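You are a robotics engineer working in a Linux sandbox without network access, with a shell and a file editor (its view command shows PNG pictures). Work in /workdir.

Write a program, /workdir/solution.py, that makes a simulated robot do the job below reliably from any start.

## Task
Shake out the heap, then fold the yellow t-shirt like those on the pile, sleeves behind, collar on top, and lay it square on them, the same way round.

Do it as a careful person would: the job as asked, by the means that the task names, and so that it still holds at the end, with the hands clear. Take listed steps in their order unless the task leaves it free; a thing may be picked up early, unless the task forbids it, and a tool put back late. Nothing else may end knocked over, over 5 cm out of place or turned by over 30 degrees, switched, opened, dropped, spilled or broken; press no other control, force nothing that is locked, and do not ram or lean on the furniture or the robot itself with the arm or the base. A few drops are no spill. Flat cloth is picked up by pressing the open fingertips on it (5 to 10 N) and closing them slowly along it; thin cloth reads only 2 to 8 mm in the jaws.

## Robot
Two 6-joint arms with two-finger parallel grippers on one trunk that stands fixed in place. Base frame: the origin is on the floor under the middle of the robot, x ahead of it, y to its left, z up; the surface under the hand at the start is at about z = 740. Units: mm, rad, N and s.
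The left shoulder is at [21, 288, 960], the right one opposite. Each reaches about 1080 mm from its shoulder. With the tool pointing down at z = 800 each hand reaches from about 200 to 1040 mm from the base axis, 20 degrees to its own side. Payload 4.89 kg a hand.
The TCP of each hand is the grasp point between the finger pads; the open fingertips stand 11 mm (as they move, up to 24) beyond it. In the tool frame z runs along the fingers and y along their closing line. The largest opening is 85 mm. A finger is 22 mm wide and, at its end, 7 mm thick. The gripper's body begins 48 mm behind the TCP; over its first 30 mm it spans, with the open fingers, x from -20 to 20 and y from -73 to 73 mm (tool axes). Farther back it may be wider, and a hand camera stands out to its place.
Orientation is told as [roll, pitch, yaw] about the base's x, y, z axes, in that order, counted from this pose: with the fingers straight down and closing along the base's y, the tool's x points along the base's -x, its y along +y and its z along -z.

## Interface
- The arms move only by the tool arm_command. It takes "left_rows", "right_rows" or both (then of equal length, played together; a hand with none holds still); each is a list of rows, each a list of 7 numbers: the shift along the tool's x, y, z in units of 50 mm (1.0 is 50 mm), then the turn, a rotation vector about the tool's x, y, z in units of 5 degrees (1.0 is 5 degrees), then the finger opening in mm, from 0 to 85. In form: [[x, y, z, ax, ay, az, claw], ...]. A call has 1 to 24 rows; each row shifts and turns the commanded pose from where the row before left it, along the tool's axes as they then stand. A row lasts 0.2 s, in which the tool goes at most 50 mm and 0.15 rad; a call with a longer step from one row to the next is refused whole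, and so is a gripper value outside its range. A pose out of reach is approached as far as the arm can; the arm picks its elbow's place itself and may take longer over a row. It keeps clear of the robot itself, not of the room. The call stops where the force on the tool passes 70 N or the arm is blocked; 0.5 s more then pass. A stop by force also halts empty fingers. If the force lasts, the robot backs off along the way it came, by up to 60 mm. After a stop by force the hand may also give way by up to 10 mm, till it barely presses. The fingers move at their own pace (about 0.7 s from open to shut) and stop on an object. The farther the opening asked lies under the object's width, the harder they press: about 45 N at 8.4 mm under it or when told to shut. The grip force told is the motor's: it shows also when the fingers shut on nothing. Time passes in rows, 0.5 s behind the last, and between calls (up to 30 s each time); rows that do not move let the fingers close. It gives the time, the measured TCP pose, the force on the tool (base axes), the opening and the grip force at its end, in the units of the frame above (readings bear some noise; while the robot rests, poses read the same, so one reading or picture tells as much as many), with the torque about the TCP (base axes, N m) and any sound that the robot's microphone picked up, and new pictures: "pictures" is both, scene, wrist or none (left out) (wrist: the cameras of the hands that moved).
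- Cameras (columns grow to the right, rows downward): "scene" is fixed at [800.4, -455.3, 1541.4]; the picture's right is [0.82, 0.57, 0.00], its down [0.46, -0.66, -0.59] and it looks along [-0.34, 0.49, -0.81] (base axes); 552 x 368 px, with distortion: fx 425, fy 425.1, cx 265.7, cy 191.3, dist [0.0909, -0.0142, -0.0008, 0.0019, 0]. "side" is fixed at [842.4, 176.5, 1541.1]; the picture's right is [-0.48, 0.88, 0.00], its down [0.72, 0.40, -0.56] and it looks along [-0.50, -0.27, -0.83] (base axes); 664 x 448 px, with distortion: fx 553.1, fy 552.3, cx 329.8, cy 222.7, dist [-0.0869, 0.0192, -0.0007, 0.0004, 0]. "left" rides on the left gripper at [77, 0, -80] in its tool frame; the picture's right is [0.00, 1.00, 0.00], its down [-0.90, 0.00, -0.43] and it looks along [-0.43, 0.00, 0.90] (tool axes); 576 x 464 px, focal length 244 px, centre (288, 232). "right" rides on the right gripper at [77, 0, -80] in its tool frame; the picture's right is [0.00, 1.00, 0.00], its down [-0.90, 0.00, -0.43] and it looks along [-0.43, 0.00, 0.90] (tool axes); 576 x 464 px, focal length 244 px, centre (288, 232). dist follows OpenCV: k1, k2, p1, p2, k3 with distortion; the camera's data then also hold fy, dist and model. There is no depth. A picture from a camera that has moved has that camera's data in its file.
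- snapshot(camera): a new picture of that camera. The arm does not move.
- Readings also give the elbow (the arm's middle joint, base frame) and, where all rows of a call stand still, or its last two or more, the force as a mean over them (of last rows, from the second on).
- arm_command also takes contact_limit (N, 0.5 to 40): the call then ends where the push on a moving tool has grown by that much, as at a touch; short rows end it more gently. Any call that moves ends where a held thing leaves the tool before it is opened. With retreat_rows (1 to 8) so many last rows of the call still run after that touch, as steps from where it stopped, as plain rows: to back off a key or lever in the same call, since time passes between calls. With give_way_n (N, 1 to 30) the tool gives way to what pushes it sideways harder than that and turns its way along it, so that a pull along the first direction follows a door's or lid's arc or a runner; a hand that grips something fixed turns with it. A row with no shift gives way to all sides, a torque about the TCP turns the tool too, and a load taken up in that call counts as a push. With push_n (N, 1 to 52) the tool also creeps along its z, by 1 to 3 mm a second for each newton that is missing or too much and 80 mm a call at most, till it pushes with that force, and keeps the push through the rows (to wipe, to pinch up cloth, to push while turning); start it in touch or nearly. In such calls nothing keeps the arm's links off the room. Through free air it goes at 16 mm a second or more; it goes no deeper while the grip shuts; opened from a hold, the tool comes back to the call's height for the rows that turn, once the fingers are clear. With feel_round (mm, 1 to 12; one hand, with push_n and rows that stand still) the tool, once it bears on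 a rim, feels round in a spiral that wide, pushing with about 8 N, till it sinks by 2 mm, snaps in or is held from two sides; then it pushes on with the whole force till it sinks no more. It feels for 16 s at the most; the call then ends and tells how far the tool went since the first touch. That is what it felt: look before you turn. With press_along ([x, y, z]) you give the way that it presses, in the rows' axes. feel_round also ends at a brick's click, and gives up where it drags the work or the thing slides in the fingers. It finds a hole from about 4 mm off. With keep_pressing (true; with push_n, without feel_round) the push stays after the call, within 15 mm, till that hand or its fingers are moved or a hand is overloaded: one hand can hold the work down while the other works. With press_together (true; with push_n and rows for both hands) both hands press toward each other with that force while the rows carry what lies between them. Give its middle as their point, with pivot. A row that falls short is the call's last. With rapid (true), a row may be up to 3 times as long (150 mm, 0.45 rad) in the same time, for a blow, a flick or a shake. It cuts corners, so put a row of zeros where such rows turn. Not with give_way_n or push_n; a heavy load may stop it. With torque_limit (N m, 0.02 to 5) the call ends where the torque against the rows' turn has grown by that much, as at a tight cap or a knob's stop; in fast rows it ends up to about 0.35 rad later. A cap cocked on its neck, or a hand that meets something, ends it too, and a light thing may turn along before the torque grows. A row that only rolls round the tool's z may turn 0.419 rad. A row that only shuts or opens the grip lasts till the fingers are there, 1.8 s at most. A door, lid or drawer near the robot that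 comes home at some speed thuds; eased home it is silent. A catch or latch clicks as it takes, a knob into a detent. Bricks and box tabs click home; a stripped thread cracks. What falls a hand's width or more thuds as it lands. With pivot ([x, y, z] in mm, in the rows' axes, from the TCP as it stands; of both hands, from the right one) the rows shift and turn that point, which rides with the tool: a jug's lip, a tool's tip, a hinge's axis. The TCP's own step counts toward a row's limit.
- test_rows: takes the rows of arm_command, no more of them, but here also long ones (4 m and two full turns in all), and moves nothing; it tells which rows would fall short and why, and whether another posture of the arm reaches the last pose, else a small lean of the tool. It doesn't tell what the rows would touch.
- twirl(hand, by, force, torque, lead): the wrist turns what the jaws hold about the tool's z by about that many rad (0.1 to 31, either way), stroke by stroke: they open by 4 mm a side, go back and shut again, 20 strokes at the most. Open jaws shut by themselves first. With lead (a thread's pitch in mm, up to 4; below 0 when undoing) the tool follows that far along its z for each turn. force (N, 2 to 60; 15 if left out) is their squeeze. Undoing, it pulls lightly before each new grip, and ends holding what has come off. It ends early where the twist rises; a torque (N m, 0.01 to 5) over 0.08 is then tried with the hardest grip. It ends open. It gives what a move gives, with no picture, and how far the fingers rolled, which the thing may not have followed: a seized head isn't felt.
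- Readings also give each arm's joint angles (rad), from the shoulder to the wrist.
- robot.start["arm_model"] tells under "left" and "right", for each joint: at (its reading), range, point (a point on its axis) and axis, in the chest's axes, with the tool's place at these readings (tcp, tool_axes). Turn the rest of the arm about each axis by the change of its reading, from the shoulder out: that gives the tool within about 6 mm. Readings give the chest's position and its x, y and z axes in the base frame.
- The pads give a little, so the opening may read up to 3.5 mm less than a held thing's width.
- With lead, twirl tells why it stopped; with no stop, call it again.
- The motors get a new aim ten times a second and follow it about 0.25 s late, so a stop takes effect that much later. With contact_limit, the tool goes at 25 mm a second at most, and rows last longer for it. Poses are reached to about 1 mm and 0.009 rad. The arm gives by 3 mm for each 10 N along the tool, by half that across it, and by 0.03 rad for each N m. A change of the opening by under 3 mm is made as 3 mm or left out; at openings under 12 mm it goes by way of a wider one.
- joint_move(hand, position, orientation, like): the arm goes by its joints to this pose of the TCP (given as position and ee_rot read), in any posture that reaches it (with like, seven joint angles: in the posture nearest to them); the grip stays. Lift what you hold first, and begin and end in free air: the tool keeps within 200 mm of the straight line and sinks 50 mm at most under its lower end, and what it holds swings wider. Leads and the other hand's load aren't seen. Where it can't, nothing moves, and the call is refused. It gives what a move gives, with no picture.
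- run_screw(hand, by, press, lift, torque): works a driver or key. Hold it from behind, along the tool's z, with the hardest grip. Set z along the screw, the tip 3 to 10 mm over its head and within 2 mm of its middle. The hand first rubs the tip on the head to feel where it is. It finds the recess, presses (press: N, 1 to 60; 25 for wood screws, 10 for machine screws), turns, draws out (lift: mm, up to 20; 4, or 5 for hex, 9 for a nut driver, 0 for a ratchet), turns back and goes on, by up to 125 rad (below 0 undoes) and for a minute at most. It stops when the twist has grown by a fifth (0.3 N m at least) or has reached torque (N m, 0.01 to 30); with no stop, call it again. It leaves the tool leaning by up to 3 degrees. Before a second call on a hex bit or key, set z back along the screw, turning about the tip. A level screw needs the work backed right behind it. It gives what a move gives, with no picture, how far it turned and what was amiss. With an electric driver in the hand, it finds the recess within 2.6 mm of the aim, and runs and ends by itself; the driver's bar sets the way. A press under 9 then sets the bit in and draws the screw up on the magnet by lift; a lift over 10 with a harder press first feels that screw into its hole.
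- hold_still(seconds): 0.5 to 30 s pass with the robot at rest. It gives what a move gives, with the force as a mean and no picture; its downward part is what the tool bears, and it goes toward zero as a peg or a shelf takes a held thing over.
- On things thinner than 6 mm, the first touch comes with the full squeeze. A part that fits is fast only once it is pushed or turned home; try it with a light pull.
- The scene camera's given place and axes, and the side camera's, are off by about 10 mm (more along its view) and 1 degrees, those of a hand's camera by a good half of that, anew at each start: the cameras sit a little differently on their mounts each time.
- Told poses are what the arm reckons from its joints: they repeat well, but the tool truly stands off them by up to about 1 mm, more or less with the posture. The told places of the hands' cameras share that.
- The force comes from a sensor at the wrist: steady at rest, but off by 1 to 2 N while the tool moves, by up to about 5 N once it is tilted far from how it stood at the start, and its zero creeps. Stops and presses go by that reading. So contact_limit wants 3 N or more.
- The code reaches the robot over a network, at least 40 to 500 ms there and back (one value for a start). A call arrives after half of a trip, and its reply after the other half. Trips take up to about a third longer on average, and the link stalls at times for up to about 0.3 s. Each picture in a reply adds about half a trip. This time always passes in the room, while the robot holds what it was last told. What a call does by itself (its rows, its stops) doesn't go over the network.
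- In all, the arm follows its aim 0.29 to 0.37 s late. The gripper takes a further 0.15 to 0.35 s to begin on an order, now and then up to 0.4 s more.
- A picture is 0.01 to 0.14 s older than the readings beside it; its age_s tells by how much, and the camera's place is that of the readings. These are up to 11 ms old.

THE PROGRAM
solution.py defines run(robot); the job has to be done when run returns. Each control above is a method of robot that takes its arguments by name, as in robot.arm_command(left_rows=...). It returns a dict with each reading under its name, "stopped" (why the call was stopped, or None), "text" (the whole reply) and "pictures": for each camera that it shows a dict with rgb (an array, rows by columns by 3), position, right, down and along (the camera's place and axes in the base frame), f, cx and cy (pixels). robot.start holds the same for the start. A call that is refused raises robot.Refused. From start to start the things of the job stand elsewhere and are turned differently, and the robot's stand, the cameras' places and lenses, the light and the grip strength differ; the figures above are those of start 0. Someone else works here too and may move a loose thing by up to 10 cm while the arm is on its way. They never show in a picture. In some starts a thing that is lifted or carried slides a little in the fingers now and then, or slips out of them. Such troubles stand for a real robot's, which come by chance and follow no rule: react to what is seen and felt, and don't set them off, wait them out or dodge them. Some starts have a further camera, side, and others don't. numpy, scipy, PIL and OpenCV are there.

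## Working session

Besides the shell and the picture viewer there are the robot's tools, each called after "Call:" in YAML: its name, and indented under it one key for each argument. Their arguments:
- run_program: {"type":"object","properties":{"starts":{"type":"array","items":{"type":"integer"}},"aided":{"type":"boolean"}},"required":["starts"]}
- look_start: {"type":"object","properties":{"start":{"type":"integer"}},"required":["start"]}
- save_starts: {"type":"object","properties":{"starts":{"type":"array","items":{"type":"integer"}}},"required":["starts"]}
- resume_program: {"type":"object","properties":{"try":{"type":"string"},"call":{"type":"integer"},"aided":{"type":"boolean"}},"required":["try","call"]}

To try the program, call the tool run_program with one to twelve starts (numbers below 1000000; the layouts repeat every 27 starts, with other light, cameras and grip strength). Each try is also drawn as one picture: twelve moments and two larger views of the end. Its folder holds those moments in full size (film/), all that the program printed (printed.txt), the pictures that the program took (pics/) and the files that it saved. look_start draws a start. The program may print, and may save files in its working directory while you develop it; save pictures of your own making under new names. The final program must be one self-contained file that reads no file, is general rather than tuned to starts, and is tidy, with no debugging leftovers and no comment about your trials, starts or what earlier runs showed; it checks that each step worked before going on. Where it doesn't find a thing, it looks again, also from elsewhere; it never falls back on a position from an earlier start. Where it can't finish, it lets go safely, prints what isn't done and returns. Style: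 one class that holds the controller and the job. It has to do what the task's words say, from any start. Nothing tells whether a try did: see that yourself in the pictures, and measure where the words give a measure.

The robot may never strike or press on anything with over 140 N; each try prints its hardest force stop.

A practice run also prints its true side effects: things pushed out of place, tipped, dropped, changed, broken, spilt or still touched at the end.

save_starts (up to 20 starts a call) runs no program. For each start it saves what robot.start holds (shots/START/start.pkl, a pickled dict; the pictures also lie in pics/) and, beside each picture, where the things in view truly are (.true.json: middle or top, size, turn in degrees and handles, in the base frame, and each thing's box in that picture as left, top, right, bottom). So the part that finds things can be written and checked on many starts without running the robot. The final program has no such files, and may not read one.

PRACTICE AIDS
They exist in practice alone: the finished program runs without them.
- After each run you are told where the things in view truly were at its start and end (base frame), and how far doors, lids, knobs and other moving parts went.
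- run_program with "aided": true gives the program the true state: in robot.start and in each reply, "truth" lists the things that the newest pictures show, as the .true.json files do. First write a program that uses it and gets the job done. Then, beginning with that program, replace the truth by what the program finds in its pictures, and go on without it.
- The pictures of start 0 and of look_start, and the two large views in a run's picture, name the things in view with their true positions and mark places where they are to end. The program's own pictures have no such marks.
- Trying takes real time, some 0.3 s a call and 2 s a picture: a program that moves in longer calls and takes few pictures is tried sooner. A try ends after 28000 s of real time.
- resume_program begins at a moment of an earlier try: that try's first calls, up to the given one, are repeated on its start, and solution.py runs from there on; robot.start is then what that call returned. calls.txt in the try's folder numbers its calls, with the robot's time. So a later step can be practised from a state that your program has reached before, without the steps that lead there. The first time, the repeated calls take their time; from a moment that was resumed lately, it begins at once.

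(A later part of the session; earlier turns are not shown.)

```bash
cd /workdir; sed -n 420,900p src/main.py
```

```text
                elif opening and height:
                    pose[2] = max(pose[2], TABLE + height)
                elif opening:
                    pose[6] = max(pose[6], opening)
                ways[hand] = [pose]
            try:
                self.command({hand: path[:24]
                              for hand, path in self.in_rows(ways, 30, 0.14).items()})
            except (RuntimeError, self.robot.Refused) as trouble:
                print('While letting go:', trouble)

    # ------------------------------------------------------------------ planning

    def postures(self, hand, track):
        """The ways that a hand may lean at each station, cheapest first, or None."""
        fingers = to_world(track[1, [0, 1, 3]], [(0, JAW / 2), (0, -JAW / 2)])
        if track[1, 7] == PRESSED and self.from_edges(fingers).min() < 2 * self.reserve:
            return None
        track = track.copy()
        outward = heading(track[0, :2] - BASE[hand][:2])
        track[:, 3] += outward + wrap(track[0, 3] - outward) - track[0, 3]
        rolls = (abs(LEANS[:, 1]) < 1e-6) & (length(LEANS) < 0.7)
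        station, lean = np.nonzero((track[:, 7:] > PRESSED) | rolls)
        poses = track[station, :7]
        poses[:, 4:6] += turned(LEANS[lean], poses[:, 3])
        poses[:, 2] += np.maximum(0, finger_dip(poses) - finger_dip(track)[station])
        margins, balls = self.arm(hand, poses)
        costs = (length(LEANS[lean]) / np.maximum(track[station, 7], 0.35)) ** 2
        costs += np.maximum(0, 1 - margins / 25)
        usable = (margins > self.reserve) & (length(poses[:, 4:6]) < 1.2)
        choices = []
        for index in range(len(track)):
            found = np.flatnonzero(usable & (station == index))
            if not len(found):
                return None
            found = found[np.argsort(costs[found])[:16]]
            choices.append((costs[found], poses[found], balls[found]))
        return choices

    def pair_up(self, choices):
        """The cheapest postures, station by station, that keep the arms apart."""
        total, poses = 0, []
        for station in zip(*choices):
            costs, picks = station[0][0], [0] * len(station)
            if len(station) == 2:
                (own, _, balls), (other, _, others) = station
                costs = own[:1] + other[:1]
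                if self.gaps(balls[:1], others[:1])[0, 0] < 30:
                    gaps = self.gaps(balls, others)
                    costs = own[:, None] + other + (1 + self.reserve) * np.maximum(0, 1 - gaps / 30)
                    costs[gaps < 0] = np.inf
                    picks = np.unravel_index(costs.argmin(), costs.shape)
            total += costs.min()
            if total == np.inf:
                return np.inf, None
            poses.append([choice[1][pick] for choice, pick in zip(station, picks)])
        return total, np.array(poses).transpose(1, 0, 2)

    def arrange(self, tracks, turns=2, hands=None):
        """Share tracks out to the hands, each turned as suits it best: (cost, plan)."""
        best = (np.inf, None)
        for order in [hands] if hands else itertools.permutations(HANDS, len(tracks)):
            options = []
            for hand, track in zip(order, tracks):
                found = []
                for turn in np.arange(turns) * 2 * np.pi / turns:
                    choices = self.postures(hand, track + np.eye(8)[3] * turn)
                    if choices:
                        extra = 1.5 * np.sin(turn) ** 2
                        found.append((sum(c[0][0] for c in choices) + extra, extra, choices))
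                options.append(sorted(found, key=lambda option: option[0])[:3])
                if not found:
                    break
            for option in itertools.product(*options):
                least, extra, choices = zip(*option)
                if sum(least) < best[0]:
                    cost, poses = self.pair_up(choices)
                    if cost + sum(extra) < best[0] and self.is_clear(dict(zip(order, poses))):
                        best = (cost + sum(extra), dict(zip(order, poses)))
        return best

    @staticmethod
    def track(start, way, stations):
        """A track along `way`; each station is (distance, height, lean, opening, freedom)."""
        distance, height, lean, opening, freedom = np.array(stations, float).T
        return np.c_[start + np.outer(distance, way), TABLE + height,
                     np.full(len(height), heading(np.array(way)) + np.pi / 2),
                     -np.outer(lean, way), opening, freedom]

    @staticmethod
    def placed(frame, tracks):
        tracks = np.array(tracks)
        tracks[..., :2] = to_world(frame, tracks[..., :2])
        tracks[..., 3] += frame[2]
        tracks[..., 4:6] = turned(tracks[..., 4:6], frame[2])
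        return tracks

    @staticmethod
    def pick_up(floor=0, opening=JAW):
        return [(0, CRUISE, 0, opening, PRESSED), (0, floor + 5, 0, opening, PRESSED)]

    @staticmethod
    def put_down(distance, floor=0, sweep=SWEEP):
        return [(distance, floor + 11, LAND_LEAN, 0, LANDING),
                (distance + sweep, floor + 6, 0, 22, LANDING),
                (distance + sweep, floor + CRUISE, 0, 22, FREE)]

    def fold_track(self, start, way, distance, floor, sweep=SWEEP):
        """Take an edge over a low arc and put it down that far along `way`."""
        arc = [(distance * along, 8 + floor * along + distance * up, LAND_LEAN * along, 0, FREE)
               for along, up in ARC]
        return self.track(start, way, self.pick_up() + arc + self.put_down(distance, floor, sweep))

    def flap_track(self, point, back=0):
        """A track in the shirt's frame that folds this point of a side over onto the back."""
        beyond = abs(point[1]) - self.pile['size'][1] / 2
        slack, floor = (SLEEVE_SLACK, 10) if point[0] > LENGTH / 2 else (HEM_SLACK, 4)
        way = np.array([-back, -np.sign(point[1]) * max(2 * beyond - slack, beyond)])
        return self.fold_track(point, way / length(way), length(way), floor)

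    def side_fold(self, side):
        return np.array([self.flap_track(point * (1, side)) for point in (CUFF, HEM_CORNER)])

    def top_fold(self, shoulders=SHOULDERS, hems=SHOULDERS * (0, 1)):
        """Tracks in the shirt's frame that bring the shoulders over onto the hem."""
        starts = shoulders - (SHOULDER_INSET, 0)
        ways = hems - (SHOULDER_BEYOND, 0) - starts
        return np.array([self.fold_track(start, way / length(way), length(way), 8, SHOULDER_SWEEP)
                         for start, way in zip(starts, ways)])

    def packet_frame(self, frame):
        """Where the top fold will leave the folded shirt."""
        return np.r_[to_world(frame, (LENGTH / 2 - 30, 0)), frame[2] + np.pi]

    def lay_tracks(self, offsets, drop):
        """Tracks in the frame of the held edge that lay hanging cloth out behind the hands."""
        stations = [(-drop - 20, drop, 0, 0, FREE), (90 - drop, drop + 30, 0, 0, FREE),
                    (-drop / 2, drop * 0.46, 0.1, 0, FREE), (-70, 48, LAND_LEAN, 0, FREE)]
        return np.array([self.track((0, offset), (-1, 0), stations + self.put_down(-15))
                         for offset in offsets])

    def lifted(self, grips, onward, spin):
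        """Put before `onward` the stations that pinch at `grips` and turn by `spin` on the way."""
        start, end = grips[:, :2].mean(0), onward[:, 0, :2].mean(0)
        tracks = []
        for grip, rest in zip(grips, onward):
            way = direction(grip[2])
            rise = rest[0, 2] - TABLE
            track = self.track(grip[:2], way, self.pick_up(*grip[3:]) + [
                (0, max(rise * up, grip[3] + 90), 0, 0, FREE) for up in (0.3, 0.8, 1, 1)])
            for station, part in zip(track[2:], (0, 0.25, 0.5, 0.75)):
                station[:2] = start + (end - start) * part
                station[:2] += turned(grip[:2] - start, spin * part)
                station[3] += spin * part
            rest = rest.copy()
            rest[:, 3] = track[0, 3] + spin
            tracks.append(np.vstack([track, rest]))
        return np.array(tracks)

    @staticmethod
    def scoop(frame):
        """Stages that work a finger in under a corner of the folded shirt and grip it."""
        slant = (SCOOP_JAW / 2 + 7) * np.sin(SCOOP_LEAN) - 2
        return np.c_[np.tile(frame, (4, 1)), [
            (SCOOP_RUN, CRUISE, SCOOP_JAW), (SCOOP_RUN, slant, SCOOP_JAW), (0, slant, SCOOP_JAW),
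            (0, 13, 0)]]

    def climb(self, side, goal):
        """Stages that draw the folded shirt cornerwise up onto the pile and leave it there."""
        top = self.pile['top'] - TABLE
        goal = np.r_[to_world(goal, (0, -CORNER_DRIFTS[side])), goal[2]]
        stages = [(*to_world(goal, DIAGONALS[side] * part), goal[2], 0, top + above, 0)
                  for part, above in CLIMB]
        return np.array(stages + [(*goal, back, top + above, 30) for back, above in RETREAT])

    def corner_tips(self, grip, stages):
        """Where the fingertips are at each stage, and which way they point."""
        _, side, skew, _ = grip
        pointing = stages[:, 2] - side * skew
        hold = (SCOOP_INSET, side * (self.pile['size'][1] / 2 - SCOOP_INSET))
        return to_world(stages[:, :3], hold) - stages[:, 3:4] * direction(pointing), pointing

    def slanted(self, grip, stages):
        """Poses for these stages, as near the usual slant as is in reach: (cost, poses)."""
        hand, roll = grip[0], grip[3]
        tips, pointing = self.corner_tips(grip, stages)
        yaws = pointing + roll * np.pi / 2
        outward = heading(tips[0] - BASE[hand][:2])
        yaws += outward + wrap(yaws[0] - outward) - yaws[0]
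        poses = np.c_[tips, TABLE + stages[:, 4], yaws, 0 * tips, stages[:, 5]]
        weights = np.select([stages[:, 5] == SCOOP_JAW, stages[:, 5] > 0], [20, 0.3], 1)
        costs = np.full(len(stages), np.inf)
        for slants in (SLANTS[:1], SLANTS):
            todo = np.flatnonzero(costs > 0)
            trials = np.tile(poses[todo], (len(slants), 1, 1))
            trials[..., 4:6] = turned(slants[:, None], pointing[todo])
            margins = self.arm(hand, trials.reshape(-1, 7))[0].reshape(len(slants), -1)
            extra = np.outer((((slants - SLANTS[0]) / (0.45, 0.3)) ** 2).sum(1), weights[todo])
            extra = np.where(margins < -6, np.inf, extra + np.maximum(0, 0.2 - margins / 30))
            costs[todo], poses[todo] = extra.min(0), trials[extra.argmin(0), range(len(todo))]
            if not costs.any():
                break
        return costs.sum(), poses

    @staticmethod
    def grip_cost(grip):
        return CORNER_COSTS[grip[1]] + SKEW_COST * (grip[2] - SCOOP_SKEWS[0]) ** 2

    def stacking_grips(self):
        """The grips that reach the pile, with their costs, best first."""
        costs = []
        for grip in itertools.product(HANDS, (1, -1), SCOOP_SKEWS, (1, -1)):
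            cost, poses = self.slanted(grip, self.climb(grip[1], self.pile['frame']))
            if cost < np.inf and self.is_clear({grip[0]: poses}):
                costs.append((cost + self.grip_cost(grip), grip))
        corners = [[entry for entry in sorted(costs) if entry[1][:2] == corner][:8]
                   for corner in itertools.product(HANDS, (1, -1))]
        return sorted(entry for entries in corners for entry in entries
                      if entry[0] < min(costs)[0] + 10)

    def ways_to_pile(self, hand, side, frame, goal):
        """Ways to drag the folded shirt by its corner from frame to goal, with their costs."""
        size = self.pile['size']
        half = np.array([size[0] / 2, 0])
        first, last = [np.r_[to_world(end, half), end[2]] for end in (frame, goal)]
        knots = np.linspace(first, last, 4) + np.zeros((4000, 1, 1))
        spins = wrap(last[2] - first[2]) + 2 * np.pi * self.random.integers(-1, 2, len(knots))
        knots[..., 2] = first[2] + np.outer(spins, np.linspace(0, 1, 4))
        knots[:, 1:3] += (self.random.normal(size=(len(knots), 2, 3)) * (170, 170, 0.9)
                          * self.random.uniform(0.1, 1, (len(knots), 1, 1)))
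        shares = [np.interp(np.linspace(0, 3, 16), range(4), row) for row in np.eye(4)]
        ways = np.einsum('nkd,ks->nsd', knots[abs(spins) < 4.5], shares)
        steps = turned(np.diff(ways[..., :2], axis=1), -ways[:, 1:, 2])
        pushed = np.maximum(0, steps @ DIAGONALS[side] / length(DIAGONALS[side])).sum(1)
        ways[..., :2] = to_world(ways, -half)
        outline = dotted([np.array([(0, 1), (2, 1), (2, -1), (0, -1), (0, 1)]) * size / 2], 100)
        points = to_world(ways[:, :, None], outline)
        room = np.minimum(self.from_edges(points) + 15, self.from_pile(points) - 10)[:, 1:-1]
        room = room.min((1, 2))
        wrists = length(to_world(ways, (-130, side * 170)) - BASE[hand][:2])
        costs = length(np.diff(points, axis=1)).mean(2).sum(1) / 200 + (pushed / SAFE_PUSH) ** 2
        costs += pushed / SAFE_PUSH
        costs += (np.maximum(0, np.maximum(wrists - 880, 220 - wrists)) / 150).sum(1)
        costs += np.maximum(0, 1 - room / 25)
        order = [index for index in np.argsort(costs) if room[index] > 0][:25]
        return zip(costs[order], ways[order, 1:-1])

    def plan_stacking(self, frame, goal):
        """One hand scoops up a corner, drags it behind the pile and draws it up: (cost, plan)."""
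        start, top = self.scoop(frame), self.pile['top'] - TABLE
        grips = [(cost + self.slanted(grip, start)[0], grip) for cost, grip in self.pile['grips']]
        best = (np.inf, None)
        for hand, side in dict.fromkeys(grip[:2] for least, grip in grips if least < np.inf):
            end = self.climb(side, goal)
            for effort, way in self.ways_to_pile(hand, side, frame, end[0, :3]):
                end[:, 2] = way[-1, 2] + wrap(goal[2] - way[-1, 2])
                way = np.c_[way, np.zeros((len(way), 3))]
                for least, grip in grips:
                    if grip[:2] == (hand, side) and effort + least < best[0]:
                        tips, pointing = self.corner_tips(grip, way)
                        apart = self.from_pile(tips - 60 * direction(pointing))
                        way[:, 4] = np.interp(apart, (55, 110), (top + 12, 13))
                        cost, poses = self.slanted(grip, np.vstack([start, way, end]))
                        cost += effort + self.grip_cost(grip)
                        if cost < best[0] and self.is_clear({hand: poses}):
                            best = (cost, {hand: poses})
        return best

    def plan_side(self, frame, tracks):
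        """Plan a side fold for both hands at once, or else its first pinch: (cost, plan)."""
        tracks = self.placed(frame, tracks)
        cost, plan = self.arrange(tracks)
        if cost > SOLO_COST:
            costs, plans = zip(*[self.arrange([track]) for track in tracks])
            if SOLO_COST + sum(costs) < cost:
                return SOLO_COST + sum(costs), plans[0]
        return cost, plan

    def side_cost(self, frame, side):
        return self.plan_side(frame, self.side_fold(side))[0]

    def top_cost(self, frame, fold):
        """How awkward this top fold is in this frame, and the scooping up after it."""
        cost = self.arrange(self.placed(frame, fold))[0]
        if cost == np.inf:
            return cost
        scoop, best = self.scoop(self.packet_frame(frame)), np.inf
        for extra, grip in self.pile['grips']:
            extra -= self.pile['grips'][0][0]
            if extra < best:
                best = min(best, extra + self.slanted(grip, scoop)[0])
        overhang = -self.from_edges(to_world(frame, [(-40, 70), (-40, -70)])).min()
        return cost + best + max(0, overhang / 12)

    def folding_cost(self, frame, limit=np.inf, tries=150):
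        """How awkward it is to fold a shirt that lies flat in this frame."""
        cost = sum(self.side_cost(frame, side) for side in (1, -1))
        return cost + self.plan_slide(frame, self.top_fold(), tries)[0] if cost < limit else np.inf

    @staticmethod
    def strain(frames, tracks, orders=(HANDS, HANDS[::-1])):
        """A rough measure, for each frame, of how far from easy reach these tracks lie."""
        points = to_world(frames[:, None, None], tracks[..., :2])
        return np.min([sum((((length(points[:, k] - BASE[hand][:2]) - 620) / 260) ** 4).mean(1)
                           for k, hand in enumerate(order)) for order in orders], 0)

    def room_for(self, frames, outline):
        points = to_world(frames[:, None], dotted([[*outline, outline[0]]], 90))
        return np.minimum(self.from_edges(points), self.from_pile(points) - 30).min(1)

    def plan_slide(self, frame, fold, tries=150):
        """Where to slide the strip, if anywhere, to ease the top fold: (cost, goal, plan)."""
        best = (self.top_cost(frame, fold), frame, None)
        if best[0] < SLIDE_COST + 2:
            return best
        half, presses = self.pile['size'][1] / 2, np.array([(28, 0), (LENGTH - 45, 0)])
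        outline = [(0, half), (LENGTH, half), (LENGTH, -half), (0, -half)]
        shifts = np.array([-270, -210, -160, -120, -90, -60, -40, -20, 0])
        shifts = np.union1d(shifts, -shifts)
        moves = np.stack(np.meshgrid(shifts, shifts, np.radians(range(-100, 101, 10))), -1)
        moves[..., :2] = turned(moves[..., :2], frame[2])
        middle = np.r_[to_world(frame, (LENGTH / 2, 0)), frame[2]]
        ways = middle + moves.reshape(-1, 1, 3) * np.linspace(0, 1, 5)[:, None]
        ways[..., :2] = to_world(ways, (-LENGTH / 2, 0))
        ways = ways[self.from_pile(to_world(ways[:, -1:], fold[:, -1, :2])).min(1) > 12]
        for stage in (4, 3, 2, 1):
            ways = ways[self.room_for(ways[:, stage], outline) > 8 * stage - 27]
        steps = to_frame(frame, to_world(ways[:, -1:], presses)) - presses
        sizes = SLIDE_COST + length(steps).max(1) / 80
        for index in np.argsort(sizes + self.strain(ways[:, -1], fold[:, [1, 5]]))[:tries]:
            way = ways[index, [0, 0, 1, 2, 3, 4, 4]]
            if sizes[index] > best[0]:
                continue
            cost = sizes[index] + self.top_cost(way[-1], fold)
            if cost < best[0]:
                extra, plan = self.plan_presses(way, presses, steps[index])
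                if cost + extra / 2 < best[0]:
                    best = (cost + extra / 2, way[-1], plan)
        return best

    def plan_presses(self, way, presses, steps):
        """Both hands slide the strip, or one alone if the other end only trails: (cost, plan)."""
        heights = TABLE + np.array([CRUISE, 12, 12, 12, 12, 12, 110])
        tracks = [np.c_[to_world(way, press), heights, way[:, 2], np.tile((0, 0, 12, 0.6), (7, 1))]
                  for press in presses]
        cost, plan = self.arrange(tracks, 4)
        lead = int(steps[:, 0].sum() > 0)
        if plan is None and abs(steps[1 - lead, 1]) < 20 and np.subtract(*abs(steps[lead])) > 0:
            cost, plan = self.arrange([tracks[lead]], 4)
            cost += SLIDE_COST
        return cost, plan

    def plan_lay(self, grips, flips, by_hem, to_fold):
        """Choose hands for the grips and a place to lay the shirt out that suits the next step."""
        span = length(grips[0, :2] - grips[-1, :2]) if by_hem else CUFF_SPAN
        offsets = np.array([0.5, -0.5] if len(grips) == 2 else [0]) * span
        drop = LENGTH + 25 if by_hem else 410
        lays = [self.lay_tracks(offsets * (-1 if flip else 1), drop) for flip in flips]
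        outline = FLAT_OUTLINE if by_hem else [(0, 215), (340, 170), (340, -170), (0, -215)]
        ends = [(0, 140), CUFF] if by_hem else [(265, 140), (0, CUFF[1])]
        hem, cuffs = [np.array([self.track((along, side * across), (1, 0), self.pick_up())
                                for side in (1, -1)]) for along, across in ends]
        frames = np.stack(np.meshgrid(np.arange(210, 1100, 25), np.arange(-700, 800, 25),
                                      np.arange(36) * np.pi / 18), -1).reshape(-1, 3)
        frames = frames[self.from_edges(frames[:, :2]) > 15]
        frames = frames[self.room_for(frames, np.minimum(outline, LENGTH - 25)) > 10]
        cramped = np.maximum(0, 1 - self.room_for(frames, outline) / 50) * 3
        if to_fold:
            later = sum(np.minimum(self.strain(frames, tracks[:, [1, 5]]), cap) for tracks, cap in (
                (self.side_fold(1), SOLO_COST), (self.side_fold(-1), SOLO_COST),
                (self.top_fold(), 2 * SLIDE_COST)))
        else:
            strains = np.sort([self.strain(frames, hem, [order])
                               for order in (HANDS, HANDS[::-1])], 0)
            later = strains[0] + np.minimum([strains[1], self.strain(frames, cuffs)], SLIDE_COST).sum(0)

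        def next_cost(frame, limit):
            """The cost of the next step, with reach in reserve as the shirt lands a little off."""
            self.reserve = RESERVE
            if to_fold:
                cost = self.folding_cost(frame, limit, 6)
            else:
                one, other = sorted(self.arrange(self.placed(frame, hem), 2, order)[0]
                                    for order in (HANDS, HANDS[::-1]))
                cost = 2 * one + min(2 * other, 2 * SLIDE_COST)
                cost += min(self.arrange(self.placed(frame, cuffs), 8)[0], 2 * SLIDE_COST)
            self.reserve = 0
            return cost

        best = (np.inf, None)
        for hands in itertools.permutations(HANDS, len(grips)):
            pinches = [self.track(grip[:2], direction(grip[2]), self.pick_up(*grip[3:]))
                       for grip in grips]
            pinch = self.arrange(pinches, 2 if by_hem else 8, hands)[1]
            if pinch is None:
                continue
            held = grips.copy()
            held[:, 2] = [track[0, 3] - np.pi / 2 for track in pinch.values()]
            ranks = np.array([cramped + later + self.strain(frames, lay[:, [0, 4]], [hands]) / 2
                              for lay in lays])
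            ranks += self.random.uniform(0, 1.5, ranks.shape)
            found = 0
            for flat in np.argsort(ranks, axis=None)[:300]:
                which, index = np.unravel_index(flat, ranks.shape)
                onward = self.placed(frames[index], lays[which])
                line = heading(onward[0, 0, :2] - onward[-1, 0, :2])
                tracks = self.lifted(held, onward, wrap(line - heading(held[0, :2] - held[-1, :2])))
                cost, plan = self.arrange(tracks, 2, hands)
                found += plan is not None
                cost = cost / 2 + cramped[index]
                if cost < best[0]:
                    cost += next_cost(frames[index], best[0] - cost)
                if cost < best[0]:
                    best = (cost, dict(plan=plan, tracks=tracks, frame=frames[index], cost=cost))
                if found > 40 and best[1]:
                    break
        return best[1]

    # ------------------------------------------------------------------ seeing

    def picture(self, hand):
        """A picture from a hand's camera, white-balanced, with the fingers blanked out."""
        shot = self.robot.snapshot(camera=hand)
        self.state = shot if hand + '_position' in shot else self.state
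        return self.view(hand, shot['pictures'][hand])

    @staticmethod
    def view(hand, picture):
        colour = picture['rgb'].astype(np.float32)
        clear = cv2.fillPoly(np.ones(colour.shape[:2], np.uint8), [FINGERS_IN_PICTURE], 0)
        top = colour.max(2)
        pale = colour[(clear > 0) & (colour.min(2) > 0.78 * top) & (top > 110) & (top < 250)]
        if len(pale) > 500:
            colour /= np.median(pale / pale.mean(1, keepdims=True), 0)
        colour[clear == 0] = np.nan
        return dict(hand=hand, colour=colour, clear=clear, focal=picture['f'],
                    grey=cv2.cvtColor(picture['rgb'], cv2.COLOR_RGB2GRAY),
                    middle=np.array([picture['cx'], picture['cy']]),
                    position=np.array(picture['position'], float),
                    axes=np.c_[picture['right'], picture['down'], picture['along']])

    @staticmethod
    def mounted(view, mount):
        """The camera's place and axes once the error of its mount is taken out."""
        return (view['position'] + view['axes'] @ mount[:3] * 5,
                view['axes'] @ Rotation.from_rotvec(mount[3:] * 0.008).as_matrix())

    def pixels(self, view, points, height):
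        position, axes = self.mounted(view, self.mounts[view['hand']])
        rays = (np.insert(points, 2, height, axis=-1) - position) @ axes
        depth = np.maximum(rays[..., 2:], 1)
        return (rays[..., :2] / depth * view['focal'] + view['middle']).clip(-9999, 9999)

    def from_above(self, views, grid, height):
        """What each view shows on a level grid; NaN where it cannot see."""
        return np.array([
            cv2.remap(view['colour'], self.pixels(view, grid, height).astype(np.float32), None,
                      cv2.INTER_LINEAR, borderValue=(np.nan,) * 3) for view in views])

    @staticmethod
    def hue_and_strength(colour):
        hsv = cv2.cvtColor(np.nan_to_num(colour).astype(np.float32) / 255, cv2.COLOR_RGB2HSV)
        return hsv[..., 0], hsv[..., 1] * (hsv[..., 2] > 0.12)

    def calibrate(self, views):
        """Find how the hand cameras sit, from features that several views share."""
        sift, features = cv2.SIFT_create(500, contrastThreshold=0.015), []
        for view in views:
            spots, descriptors = sift.detectAndCompute(view['grey'], view['clear'])
            rays = (np.array([spot.pt for spot in spots]) + 0.25 - view['middle']) / view['focal']
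            rays = np.c_[rays, np.ones(len(rays))]
            features.append((rays / length(rays)[:, None], descriptors))
        matches = np.array([
            (i, j, *features[i][0][a.queryIdx], *features[j][0][a.trainIdx])
            for i, j in itertools.combinations(range(len(views)), 2)
            for a, b in cv2.BFMatcher().knnMatch(features[i][1], features[j][1], 2)
            if a.distance < 0.72 * b.distance])
        first, second = matches[:, :2].astype(int).T

        def misses(mounts):
            mounts = dict(zip(HANDS, mounts.reshape(2, 6)))
```

```bash
cd /workdir; sed -n 900,1450p src/main.py
```

```text
            mounts = dict(zip(HANDS, mounts.reshape(2, 6)))
            places, axes = map(np.array, zip(*[self.mounted(v, mounts[v['hand']]) for v in views]))
            a = np.einsum('nij,nj->ni', axes[first], matches[:, 2:5])
            b = np.einsum('nij,nj->ni', axes[second], matches[:, 5:])
            base = places[second] - places[first]
            scale = np.hypot(length(np.cross(base, a)), length(np.cross(base, b)))
            return views[0]['focal'] * (base * np.cross(a, b)).sum(1) / scale

        mounts = np.zeros(12)
        for limit, scale in ((14, 2), (3, 0.7), (1.5, 0.5)):
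            keep = abs(misses(mounts)) < limit
            mounts = least_squares(lambda m: np.r_[misses(m)[keep], 0.5 * m], mounts,
                                   loss='cauchy', f_scale=scale).x
        self.mounts = dict(zip(HANDS, mounts.reshape(2, 6)))

    def find_table(self, grid, layers, inside):
        """Fit a rectangle to the edges that all views see in the same place at table height."""
        light = np.log(layers.mean(3) + 10)
        fall = np.stack([np.nan_to_num(np.nanmedian(np.roll(light, 1, k) - np.roll(light, -1, k), 0))
                         for k in (2, 1)], -1)
        edge = length(fall) > 0.04
        points, weights = grid[edge] - inside, np.minimum(length(fall[edge]) / 0.12, 1)
        normals = fall[edge] / length(fall[edge])[:, None]

        def votes(angle, allowed=True):
            use = (normals @ direction(angle) > 0.94) & allowed
            counts = np.histogram(points[use] @ direction(angle), np.arange(40, 1600, 5),
                                  weights=weights[use])[0]
            return np.convolve(counts, np.ones(3), 'same')

        quarters = np.arange(4) * np.pi / 2
        angles = quarters + max(np.radians(np.arange(0, 90, 0.5)),
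                                key=lambda a: sum(votes(a + q).max() for q in quarters))
        outward, distance = direction(angles), np.full(4, 1600.0)
        for k in (0, 1, 2, 3) * 2:
            between = (points @ outward[[k - 1, k - 3]].T < distance[[k - 1, k - 3]]).all(1)
            count = votes(angles[k], between)
            distance[k] = 42.5 + 5 * count.argmax() if count.max() > 120 else 1600
        self.edges = np.c_[outward, distance + outward @ inside]
        shoulders = np.array([BASE[hand][:2] for hand in HANDS])
        self.walls = self.edges[self.edges[:, 2] > (outward @ shoulders.T).max(1) + 260]

    def survey(self, views):
        """Find the table and, roughly, the pile and the heap. Gives the pile's place or None."""
        self.calibrate(views)
        grid = grid_around((700, 0), 1100, 5.0)
        layers = self.from_above(views, grid, TABLE)
        hue, strength = self.hue_and_strength(np.nanmedian(layers, 0))

        def densest(mask):
            share = cv2.blur(mask.astype(np.float32), (36, 36))
            return grid.reshape(-1, 2)[share.argmax()] if share.max() > 0.12 else None

        pile = densest((abs(hue - BLUE) < 30) & (strength > 0.2))
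        if pile is not None:
            self.find_table(grid, layers, pile)
            self.shirt_place = densest((strength > 0.28) & (self.from_edges(grid) > 10)
                                       & (length(grid - pile) > 230))
        return pile

    def look_around(self):
        """Look over the room with both hands until the pile and the heap are found."""
        views = [self.view(hand, self.robot.start['pictures'][hand]) for hand in HANDS]
        middle = (self.pose['left'][1] + self.pose['right'][1]) / 2
        for shift in (0, -200, 200):
            across = dict(left=min(middle + shift + 220, 450), right=middle + shift - 220)
            across['right'] = min(across['right'], across['left'] - 400)
            for x, z, yaw, lean in ((520, 1156, 0, 0), (560, 1156, 0.87, 0.26),
                                    (560, 1156, -0.87, 0.26), (590, 1000, 0, -0.35)):
                self.travel({hand: np.r_[x, across[hand], z, yaw, lean * direction(yaw), 85]
                             for hand in HANDS})
                self.robot.hold_still(seconds=0.5)
                views += [self.picture(hand) for hand in HANDS]
            pile = self.survey(views)
            if pile is not None and self.shirt_place is not None and self.find_pile(pile):
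                return
        raise RuntimeError('the heap and the pile were not both found')

    def look_at(self, place):
        """Two views of this place from above, taken from opposite sides."""
        options = []
        for hand in HANDS:
            away = place - BASE[hand][:2]
            for far in (770, 660, 550):
                spot = BASE[hand][:2] + direction(heading(away)) * np.clip(length(away), 430, far)
                track = np.array([np.r_[spot - 60 * direction(yaw), TABLE + 370, yaw, 0, 0, 85, 0.3]
                                  for yaw in heading(away) + np.array([-1, 1]) * np.pi / 2])
                cost, plan = self.arrange([track], 1, (hand,))
                options.append((cost + length(spot - place) / 50 + length(away) / 1000, plan))
        plan = min(options, key=lambda option: option[0])[1]
        if plan is None:
            raise RuntimeError('there is no room to look from')
        (hand, poses), = plan.items()
        views = []
        for pose in sorted(poses, key=lambda pose: abs(pose[3] - self.pose[hand][3])):
            self.travel({hand: pose})
            self.state = self.robot.hold_still(seconds=0.5)
            self.read_poses()
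            views.append(self.picture(hand))
        return views

    def coloured(self, views, grid, heights, least):
        """Where all views see coloured cloth at all these heights, and the colours at the last."""
        mask = np.ones(grid.shape[:2], bool)
        for height in heights:
            layers = self.from_above(views, grid, height)
            for layer in layers:
                strong = (self.hue_and_strength(layer)[1] > least).astype(np.uint8)
                strong = cv2.morphologyEx(strong, cv2.MORPH_CLOSE, PALE_BAND)
                mask &= (strong > 0) | np.isnan(layer[..., 0])
        colour = np.nanmean(layers, 0)
        return mask & ~np.isnan(colour[..., 0]), colour

    @staticmethod
    def blob(mask, telling):
        """The piece of the mask that has most of the telling cells, with its holes filled."""
        mask = ndimage.binary_opening(ndimage.binary_closing(mask, iterations=2), iterations=1)
        pieces = ndimage.label(mask)[0]
        counts = np.bincount(pieces[telling & mask], minlength=2)
        return ndimage.binary_fill_holes(pieces == counts.argmax()) if counts.max() > 300 else None

    def find_pile(self, place, beside=None):
        for _ in range(3):
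            pile = self.measure_pile(self.look_at(place), place, beside)
            if pile is None:
                return False
            middle = to_world(pile['frame'], (pile['size'][0] / 2, 0))
            if length(middle - place) < 110:
                self.pile = pile
                pile['grips'] = self.stacking_grips()
                return True
            place = middle
        return False

    def measure_pile(self, views, place, beside):
        """The pile's height, size and frame, leaving out a shape that lies beside it."""
        grid = grid_around(place, 300, CELL)
        on_table = self.from_edges(grid) > 0
        if beside:
            on_table &= self.depth(beside, grid.reshape(-1, 2)).reshape(on_table.shape) < -12

        def footprint(top):
            mask, colour = self.coloured(views, grid, (TABLE + 6, top), 0.13)
            hue, strength = self.hue_and_strength(colour)
            return self.blob(mask & on_table, abs(hue - BLUE) < 25), hue

        mask = footprint(TABLE + 30)[0]
        if mask is None:
            return None

        def mismatch(height):
            layers = self.from_above(views, grid[mask][None, ::5], height)
            tints = layers / layers.sum(-1, keepdims=True)
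            return np.nanmean(abs(tints[0] - tints[1]))

        top = min(np.arange(TABLE + 10, TABLE + 130, 2), key=mismatch)
        mask, hue = footprint(top - 6)
        if mask is None:
            return None
        middle, sides, angle = cv2.minAreaRect(grid[mask].astype(np.float32))
        angle = np.radians(angle) + (np.pi / 2 if sides[1] > sides[0] else 0)
        plain = grid[mask & (abs(hue - BLUE) < 15)].mean(0) - middle
        angle += np.pi * (plain @ direction(angle) < 0)
        cells = turned(grid[mask], -angle)
        low, high = np.percentile(cells, 0.3, axis=0) - 4, np.percentile(cells, 99.7, axis=0) + 4
        frame = np.r_[turned((low[0], (low[1] + high[1]) / 2), angle), angle]
        return dict(frame=frame, size=high - low, top=top)

    def measure_shirt(self, views, place, height):
        """The shape of the shirt at this height over the table, or None."""
        grid = grid_around(place, 440, CELL)
        mask, colour = self.coloured(views, grid, (TABLE + height,), 0.21)
        hue, _ = self.hue_and_strength(colour)
        yellow = abs(hue - YELLOW) < 12
        mask &= (self.from_edges(grid) > 5 + height / 2) | yellow
        apart = self.from_pile(grid)
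        mask &= apart > 18 if TABLE + height < self.pile['top'] else apart < 45
        mask = self.blob(mask, yellow)
        if mask is None:
            return None
        depth = ndimage.distance_transform_edt(mask) - ndimage.distance_transform_edt(~mask)
        light = np.log(np.nan_to_num(colour, nan=100).sum(2) + 10)
        shading = ndimage.gaussian_filter(light, 2) - ndimage.gaussian_filter(light, 6)
        return dict(cells=grid[mask], printed=(abs(hue - YELLOW) > 22)[mask], origin=grid[0, 0],
                    depth=ndimage.gaussian_filter(depth, 1) * CELL, shading=shading[mask])

    def find_shirt(self, height=3):
        """Look where the shirt should be and, failing that, all round there."""
        places = [self.shirt_place] + [self.shirt_place + 330 * direction(angle)
                                       for angle in np.arange(6) * np.pi / 3]
        for place in places:
            for _ in range(3 * int(self.from_edges(place) > -50)):
                shape = self.measure_shirt(self.look_at(place), place, height)
                if shape is None:
                    break
                self.shirt_place = (shape['cells'].min(0) + shape['cells'].max(0)) / 2
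                if length(self.shirt_place - place) < 90:
                    return shape
                place = self.shirt_place
        raise RuntimeError('the shirt is not to be seen')

    @staticmethod
    def depth(shape, points):
        """How far these points lie inside the shape."""
        cells = (points - shape['origin']) / CELL
        return ndimage.map_coordinates(shape['depth'], cells.T[::-1], order=1, mode='nearest')

    def fit(self, shape, edges, frame):
        """Move the frame until these edges lie on the outline: (frame, each point's miss)."""
        points, unit = dotted(edges, 10), np.array([1, 1, 1 / 150])
        result = least_squares(
            lambda x: self.depth(shape, to_world(frame + x * unit, points)), np.full(3, 0.5),
            loss='soft_l1', f_scale=3, diff_step=None, max_nfev=40)
        return frame + result.x * unit, abs(result.fun)

    @staticmethod
    def corners(shape):
        hull = cv2.convexHull(shape['cells'].astype(np.float32))
        return cv2.approxPolyDP(hull, 9, True)[:, 0].astype(float)

    @staticmethod
    def print_share(shape, frame, along, half_width):
        a, u = to_frame(frame, shape['cells']).T
        inside = (a > along[0]) & (a < along[1]) & (abs(u) < half_width)
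        return shape['printed'][inside].mean() if inside.any() else 1.0

    def find_hem(self, shape):
        """The frame of a plain, straight edge as wide as the shirt with square corners, or None."""
        best = (6.5, None)
        for a, b in itertools.permutations(self.corners(shape), 2):
            frame = np.r_[(a + b) / 2, heading(b - a) + np.pi / 2]
            if abs(length(b - a) - 2 * HALF_WIDTH) > 50:
                continue
            if to_frame(frame, shape['cells'])[:, 0].min() < -30:
                continue
            frame, misses = self.fit(shape, HEM_EDGES, frame)
            if misses.mean() < best[0] and self.print_share(shape, frame, (5, 50), 140) < 0.05:
                best = (misses.mean(), frame)
        return best[1]

    @staticmethod
    def farthest(cells, way, among):
        """The middle of the cells, among these, that lie farthest that way."""
        cells = cells[among]
        if not len(cells):
            raise RuntimeError('the shirt is not shaped as expected')
        reach = cells @ (np.array(way) / length(np.array(way)))
        return cells[reach > reach.max() - 3].mean(0)

    def cuffs(self, shape, frame):
        cells = to_frame(frame, shape['cells'])
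        return np.array([self.farthest(cells, (0.3, side), cells[:, 0] > 0.55 * cells[:, 0].max())
                         for side in (1, -1)])

    # ------------------------------------------------------------------ the job

    def shake_and_lay(self, lay, stretch):
        """Lift the shirt, draw it taut, shake it and lay it out."""
        plan, hands = lay['plan'], tuple(lay['plan'])
        if not self.pinch(plan):
            return False
        self.glide({hand: plan[hand][2:5 if stretch else 7] for hand in hands})
        if stretch and all(self.holds(hand) for hand in hands):
            plan = self.draw_taut(lay)
        if stretch:
            self.glide({hand: plan[hand][5:7] for hand in hands})
        self.glide({hand: plan[hand][[7, 7, 6, 6] * SHAKES] for hand in hands}, 140, 0.42,
                   rapid=True)
        self.state = self.robot.hold_still(seconds=SETTLE)
        self.shirt_place = to_world(lay['frame'], (190, 0))
        return self.set_down({hand: plan[hand][8:] for hand in hands}, 40)

    def draw_taut(self, lay):
        """Move the hands apart until the cloth pulls, and give the plan for that width."""
        hands, tracks = tuple(lay['plan']), np.array(list(lay['plan'].values()))
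        middles = tracks[..., :2].mean(0)

        def spread(width):
            wide = tracks.copy()
            away = tracks[..., :2] - middles
            wide[:, 4:, :2] = (middles + away / length(away)[..., None] * width / 2)[:, 4:]
            upright = lay['tracks'].copy()
            upright[..., [0, 1, 3]] = wide[..., [0, 1, 3]]
            return self.arrange(upright, 1, hands)[1] or dict(zip(hands, wide))

        if length(tracks[0, 4, :2] - tracks[1, 4, :2]) < CUFF_SPAN:
            self.glide({hand: track[4:5] for hand, track in spread(CUFF_SPAN).items()}, 6, 0.02,
                       contact_limit=3)
        return spread(length(self.pose['left'][:2] - self.pose['right'][:2]) - 8)

    def lies_face_up(self, shape, frame):
        return self.print_share(shape, frame, (110, 160), 70) > 0.4

    def hang_by_hem(self, shape, frame):
        cells = to_frame(frame, shape['cells'])
        grips = []
        for side in (1, -1):
            across = self.farthest(cells, (0, side), cells[:, 0] < 20)[1] - side * HEM_HOLD
            edge = self.farthest(cells, (-1, 0), abs(cells[:, 1] - across) < 10)[0]
            grips.append(np.r_[to_world(frame, (edge + HEM_INSET, across)), frame[2], 0, JAW])
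        grips, flips = np.array(grips), [self.lies_face_up(shape, frame)]
        lay = self.plan_lay(grips, flips, True, True) or self.plan_lay(grips, flips, True, False)
        return lay is not None and self.shake_and_lay(lay, False) is not None

    def hang_by(self, shape, points, flips):
        """Shake the shirt out by these points of its outline, if they are in reach."""
        inward = heading(shape['cells'].mean(0) - np.array(points))
        grips = np.c_[points + CORNER_INSET * direction(inward), inward,
                      np.tile((0, JAW), (len(points), 1))]
        lay = self.plan_lay(grips, flips, False, False)
        return lay is not None and self.shake_and_lay(lay, len(points) == 2) is not None

    def hang_by_cuffs(self, shape, frame):
        return self.hang_by(shape, to_world(frame, self.cuffs(shape, frame)[::-1]),
                            [self.lies_face_up(shape, frame)])

    def hang_by_corners(self, shape, fresh):
        """Shake the shirt out by the best pair of corners in reach, or else by one corner."""
        for points in self.corner_pairs(shape, fresh)[:6] + list(self.corners(shape)[:, None]):
            if self.hang_by(shape, points, [False, True][:len(points)]):
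                return
        raise RuntimeError('the shirt is out of reach')

    def corner_pairs(self, shape, fresh):
        """Pairs of corners: the farthest apart for a fresh heap, later on neighbouring ones."""
        pairs = [np.array(pair) for pair in itertools.combinations(self.corners(shape), 2)]
        spans = np.array([length(a - b) for a, b in pairs])
        middle = shape['cells'].mean(0)
        merit = np.array([length(pair - middle).sum() for pair in pairs]) + spans
        if not fresh:
            merit += self.random.uniform(0, 80, len(pairs)) - 3 * np.maximum(0, spans - 360)
            merit -= [250 * shape['printed'][cdist(pair, shape['cells']).min(0) < 35].mean()
                      for pair in pairs]
        return [pairs[k] for k in np.argsort(-merit) if spans[k] > 130]

    def lies_flat(self, shape, frame, wrinkles):
        """Whether the shirt lies on its front, full size, smooth and with both sleeves out."""
        frame, misses = self.fit(shape, BODY_EDGES, frame)
        cells = to_frame(frame, shape['cells'])
        neck = self.farthest(cells, (1, 0), abs(cells[:, 1]) < 90)
        back = ((self.depth(shape, shape['cells']) > 32) & (abs(cells[:, 1]) < 105)
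                & (cells[:, 0] < LENGTH - 50))
        return (misses.mean() < 5 and neck[0] > LENGTH - 22 and shape['printed'].mean() < 0.02
                and abs(self.cuffs(shape, frame)[:, 1]).min() > HALF_WIDTH + 18
                and shape['shading'][back].std() < wrinkles)

    def shake_out(self, fresh):
        """Shake the shirt out until it lies flat on its front: (shape, frame).

        A lay by the hem spreads it; one by the cuffs turns it over or takes out a twist.
        """
        by_hem, by_cuffs, done = self.hang_by_hem, self.hang_by_cuffs, []
        while True:
            shape = self.find_shirt()
            frame = self.find_hem(shape)
            wrinkles = WRINKLES * (1 + 0.2 * max(0, done.count(by_hem) - 1))
            if frame is None:
                ways = []
            elif self.lies_flat(shape, frame, wrinkles):
                frame, ways = self.fit(shape, BODY_EDGES, frame)[0], [by_hem, by_cuffs]
                if self.folding_cost(frame) < np.inf:
                    return shape, frame
            elif done[-1:] == [by_hem] or (self.lies_face_up(shape, frame)
                                           and done[-2:] != [by_cuffs, by_cuffs]):
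                ways = [by_cuffs, by_hem]
            else:
                ways = [by_hem, by_cuffs]
            if len(done) == MAX_LAYS:
                raise RuntimeError('the shirt would not lie flat')
            done.append(next((way for way in ways if way(shape, frame)), None))
            if done[-1] is None:
                self.hang_by_corners(shape, fresh and len(done) == 1)

    def fold(self, plan):
        if plan is None:
            raise RuntimeError('a fold is out of reach')
        if not self.pinch(plan):
            return False
        self.set_down({hand: track[2:] for hand, track in plan.items()})
        return True

    def follow(self, frame, edges, height):
        """Find the shirt near this frame and fit these edges to it: (shape, frame)."""
        self.shirt_place = to_world(frame, (LENGTH / 2, 0))
        shape = self.find_shirt(height)
        return shape, self.fit(shape, [edges], frame)[0]

    def follow_strip(self, frame):
        half = self.pile['size'][1] / 2
        return self.follow(frame, [(370, half), (0, half), (0, -half), (370, -half)], 8)

    def flaps(self, shape, frame, side):
        """Tracks for what still juts out on this side: cuff and hem corner, or else the rest."""
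        cells, limit = to_frame(frame, shape['cells']), self.pile['size'][1] / 2 + JUT
        cuff = self.cuffs(shape, frame)[int(side < 0)] - (4, side * CUFF_INSET)
        corner = self.farthest(cells, (-0.7, side), cells[:, 0] < 120)
        rest = self.farthest(cells, (0, side), cells[:, 0] > HEM_CORNER[0])
        if side * cuff[1] > HALF_WIDTH:
            edge = self.farthest(cells, (0, side), abs(cells[:, 0] - HEM_CORNER[0]) < 10)[1]
            tracks = [self.flap_track(cuff), self.flap_track((HEM_CORNER[0], edge))]
            return tracks[:1 + (side * edge > limit)]
        if side * corner[1] > limit:
            return [self.flap_track(corner + (HEM_CORNER[0], 0), corner[0])]
        return [self.flap_track(rest)] if side * rest[1] > limit else None

    def fold_sides(self, shape, frame):
        """Fold both sides with their sleeves onto the back, which leaves a strip."""
        sides = sorted((1, -1), key=lambda side: self.side_cost(frame, side))
        for side, other in zip(sides, (HALF_WIDTH + 1, self.pile['size'][1] / 2 + 2)):
            edges = [(0, side * 60), (0, -side * other), (220, -side * other)]
            for _ in range(MAX_PINCHES):
                tracks = self.flaps(shape, frame, side)
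                if tracks is None:
                    break
                self.fold(self.plan_side(frame, tracks)[1])
                shape, frame = self.follow(frame, edges, 4)
        half = self.pile['size'][1] / 2
        return shape, self.fit(shape, [[(370, half), (0, half), (0, -half), (370, -half)]], frame)[0]

    def strip_ends(self, shape, frame):
        """Where to hold the strip's shoulders, and the points of the hem that they belong on."""
        cells = to_frame(frame, shape['cells'])
        upper, lower = [
            np.array([self.farthest(cells, (0, side), abs(cells[:, 0] - along) < 8)[1]
                      for side in (1, -1)]) for along in (LENGTH - 55, 25)]
        half = np.clip((upper[0] - upper[1]) / 2 - SHOULDER_HOLD, 64, 84)
        return [np.array([(self.farthest(cells, (way, 0), abs(cells[:, 1] - across) < 6)[0], across)
                          for across in edges.mean() + np.array([half, -half])])
                for way, edges in ((1, upper), (-1, lower))]

    def fold_top(self, shape, frame):
        """Fold the collar end over, which leaves the front on top. Gives the fold's frame."""
        for tries in range(5):
            fold = self.top_fold(*self.strip_ends(shape, frame))
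            _, goal, plan = self.plan_slide(frame, fold)
            if plan and tries < 3:
                self.slide(plan)
                frame = goal
            elif self.fold(self.arrange(self.placed(frame, fold))[1]):
                return self.packet_frame(frame)
            shape, frame = self.follow_strip(frame)
        raise RuntimeError('the shoulders could not be pinched')

    def find_packet(self, frame):
        """The shape, the frame and the size of the folded shirt that lies near this frame."""
        self.shirt_place = to_world(frame, (self.pile['size'][0] / 2, 0))
        shape, half = self.find_shirt(20), self.pile['size'][1] / 2
        frame = self.fit(shape, [[(180, half), (0, half), (0, -half), (180, -half)]], frame)[0]
        low, high = np.percentile(to_frame(frame, shape['cells']), (2, 98), axis=0)
        return shape, frame, (high - low) / 0.96

    def shows_front(self, shape, frame):
        """Whether the print lies next to the fold and the plain collar end beyond it."""
        return (self.print_share(shape, frame, (30, 120), 65) > 0.8
                and self.print_share(shape, frame, (192, 205), 55) < 0.35)

    def pile_middle(self):
        return to_world(self.pile['frame'], (self.pile['size'][0] / 2, 0))

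    def look_on_pile(self):
        """The shape of the shirt if it lies on the pile, else None."""
        place = self.pile_middle()
        shape = self.measure_shirt(self.look_at(place), place, self.pile['top'] - TABLE + 28)
        if shape is None:
            return None
        plain = shape['cells'][~shape['printed']]
        return shape if (self.from_pile(plain) < 0).sum() * CELL ** 2 > 6000 else None

    def lies_square_on_pile(self):
        shape = self.look_on_pile()
        if shape is None:
            return False
        size, frame = self.pile['size'], self.pile['frame']
        low, high = np.percentile(to_frame(frame, shape['cells']), (0.3, 99.7), axis=0)
        over = np.array([(0, -size[1] / 2) - low, high - size * (1, 0.5)])
        worst = np.minimum(abs(over).max(0), abs(over.sum(0)))
        return worst.max() < TOLERANCE and self.shows_front(shape, frame)

    def stack(self, frame, strict):
        """Draw the folded shirt up onto the pile."""
        for _ in range(3):
            shape, frame, size = self.find_packet(frame)
            if strict and not (abs(size - self.pile['size']).max() < TOLERANCE
                               and self.shows_front(shape, frame)):
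                raise RuntimeError('the shirt is not folded neatly')
            if not self.find_pile(self.pile_middle(), shape):
                raise RuntimeError('the pile is not to be seen')
            spare = np.clip(self.pile['size'][0] - size[0], -10, 24)
            goal = np.r_[to_world(self.pile['frame'], (spare / 2, 0)), self.pile['frame'][2]]
            plan = self.plan_stacking(frame, goal)[1]
            if plan is None:
                raise RuntimeError('the pile is out of reach')
            (hand, poses), = plan.items()
            self.travel({hand: poses[0]})
            self.glide({hand: poses[1:2]})
            self.glide({hand: poses[2:3]}, 10)
            self.glide({hand: poses[3:4]})
            if self.holds(hand):
                self.glide({hand: poses[4:-len(RETREAT)]}, 30)
                self.glide({hand: poses[-len(RETREAT):][:1]})
                self.glide({hand: poses[1 - len(RETREAT):]}, 30)
                return
            self.glide({hand: poses[2::-1]})
        raise RuntimeError('the folded shirt could not be gripped')

    def clear_pile(self):
        """Take a shirt that lies badly on the pile off it again."""
        for _ in range(3):
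            shape = self.look_on_pile()
            if shape is None:
                break
            plain = shape['cells'][~shape['printed']][::7]
            plain = plain[np.argsort(-(cdist(plain, plain) < 30).sum(1))[:len(plain) // 3:12]]
            for point in plain[:6]:
                grip = np.r_[point, self.pile['frame'][2], self.pile['top'] - TABLE + 25, JAW]
                lay = self.plan_lay(grip[None], [False], False, False)
                if lay:
                    self.shake_and_lay(lay, False)
                    break
        self.find_pile(self.pile_middle())

    def attempt(self, number):
        if self.pile is None:
            self.look_around()
        else:
            self.clear_pile()
        strip = self.fold_sides(*self.shake_out(number == 0))
        self.stack(self.fold_top(*strip), number < MAX_ATTEMPTS - 1)
        done = self.lies_square_on_pile()
        self.travel({})
        if not done:
            raise RuntimeError('the shirt does not lie square on the pile')

    def run(self):
        for number in range(MAX_ATTEMPTS):
            try:
                self.attempt(number)
                return
            except (RuntimeError, self.robot.Refused) as trouble:
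                print('Starting over:' if number < MAX_ATTEMPTS - 1 else 'Not done:', trouble)
                self.let_go()


def run(robot):
    with warnings.catch_warnings():
        warnings.simplefilter('ignore', RuntimeWarning)
        ShirtFolder(robot).run()
```

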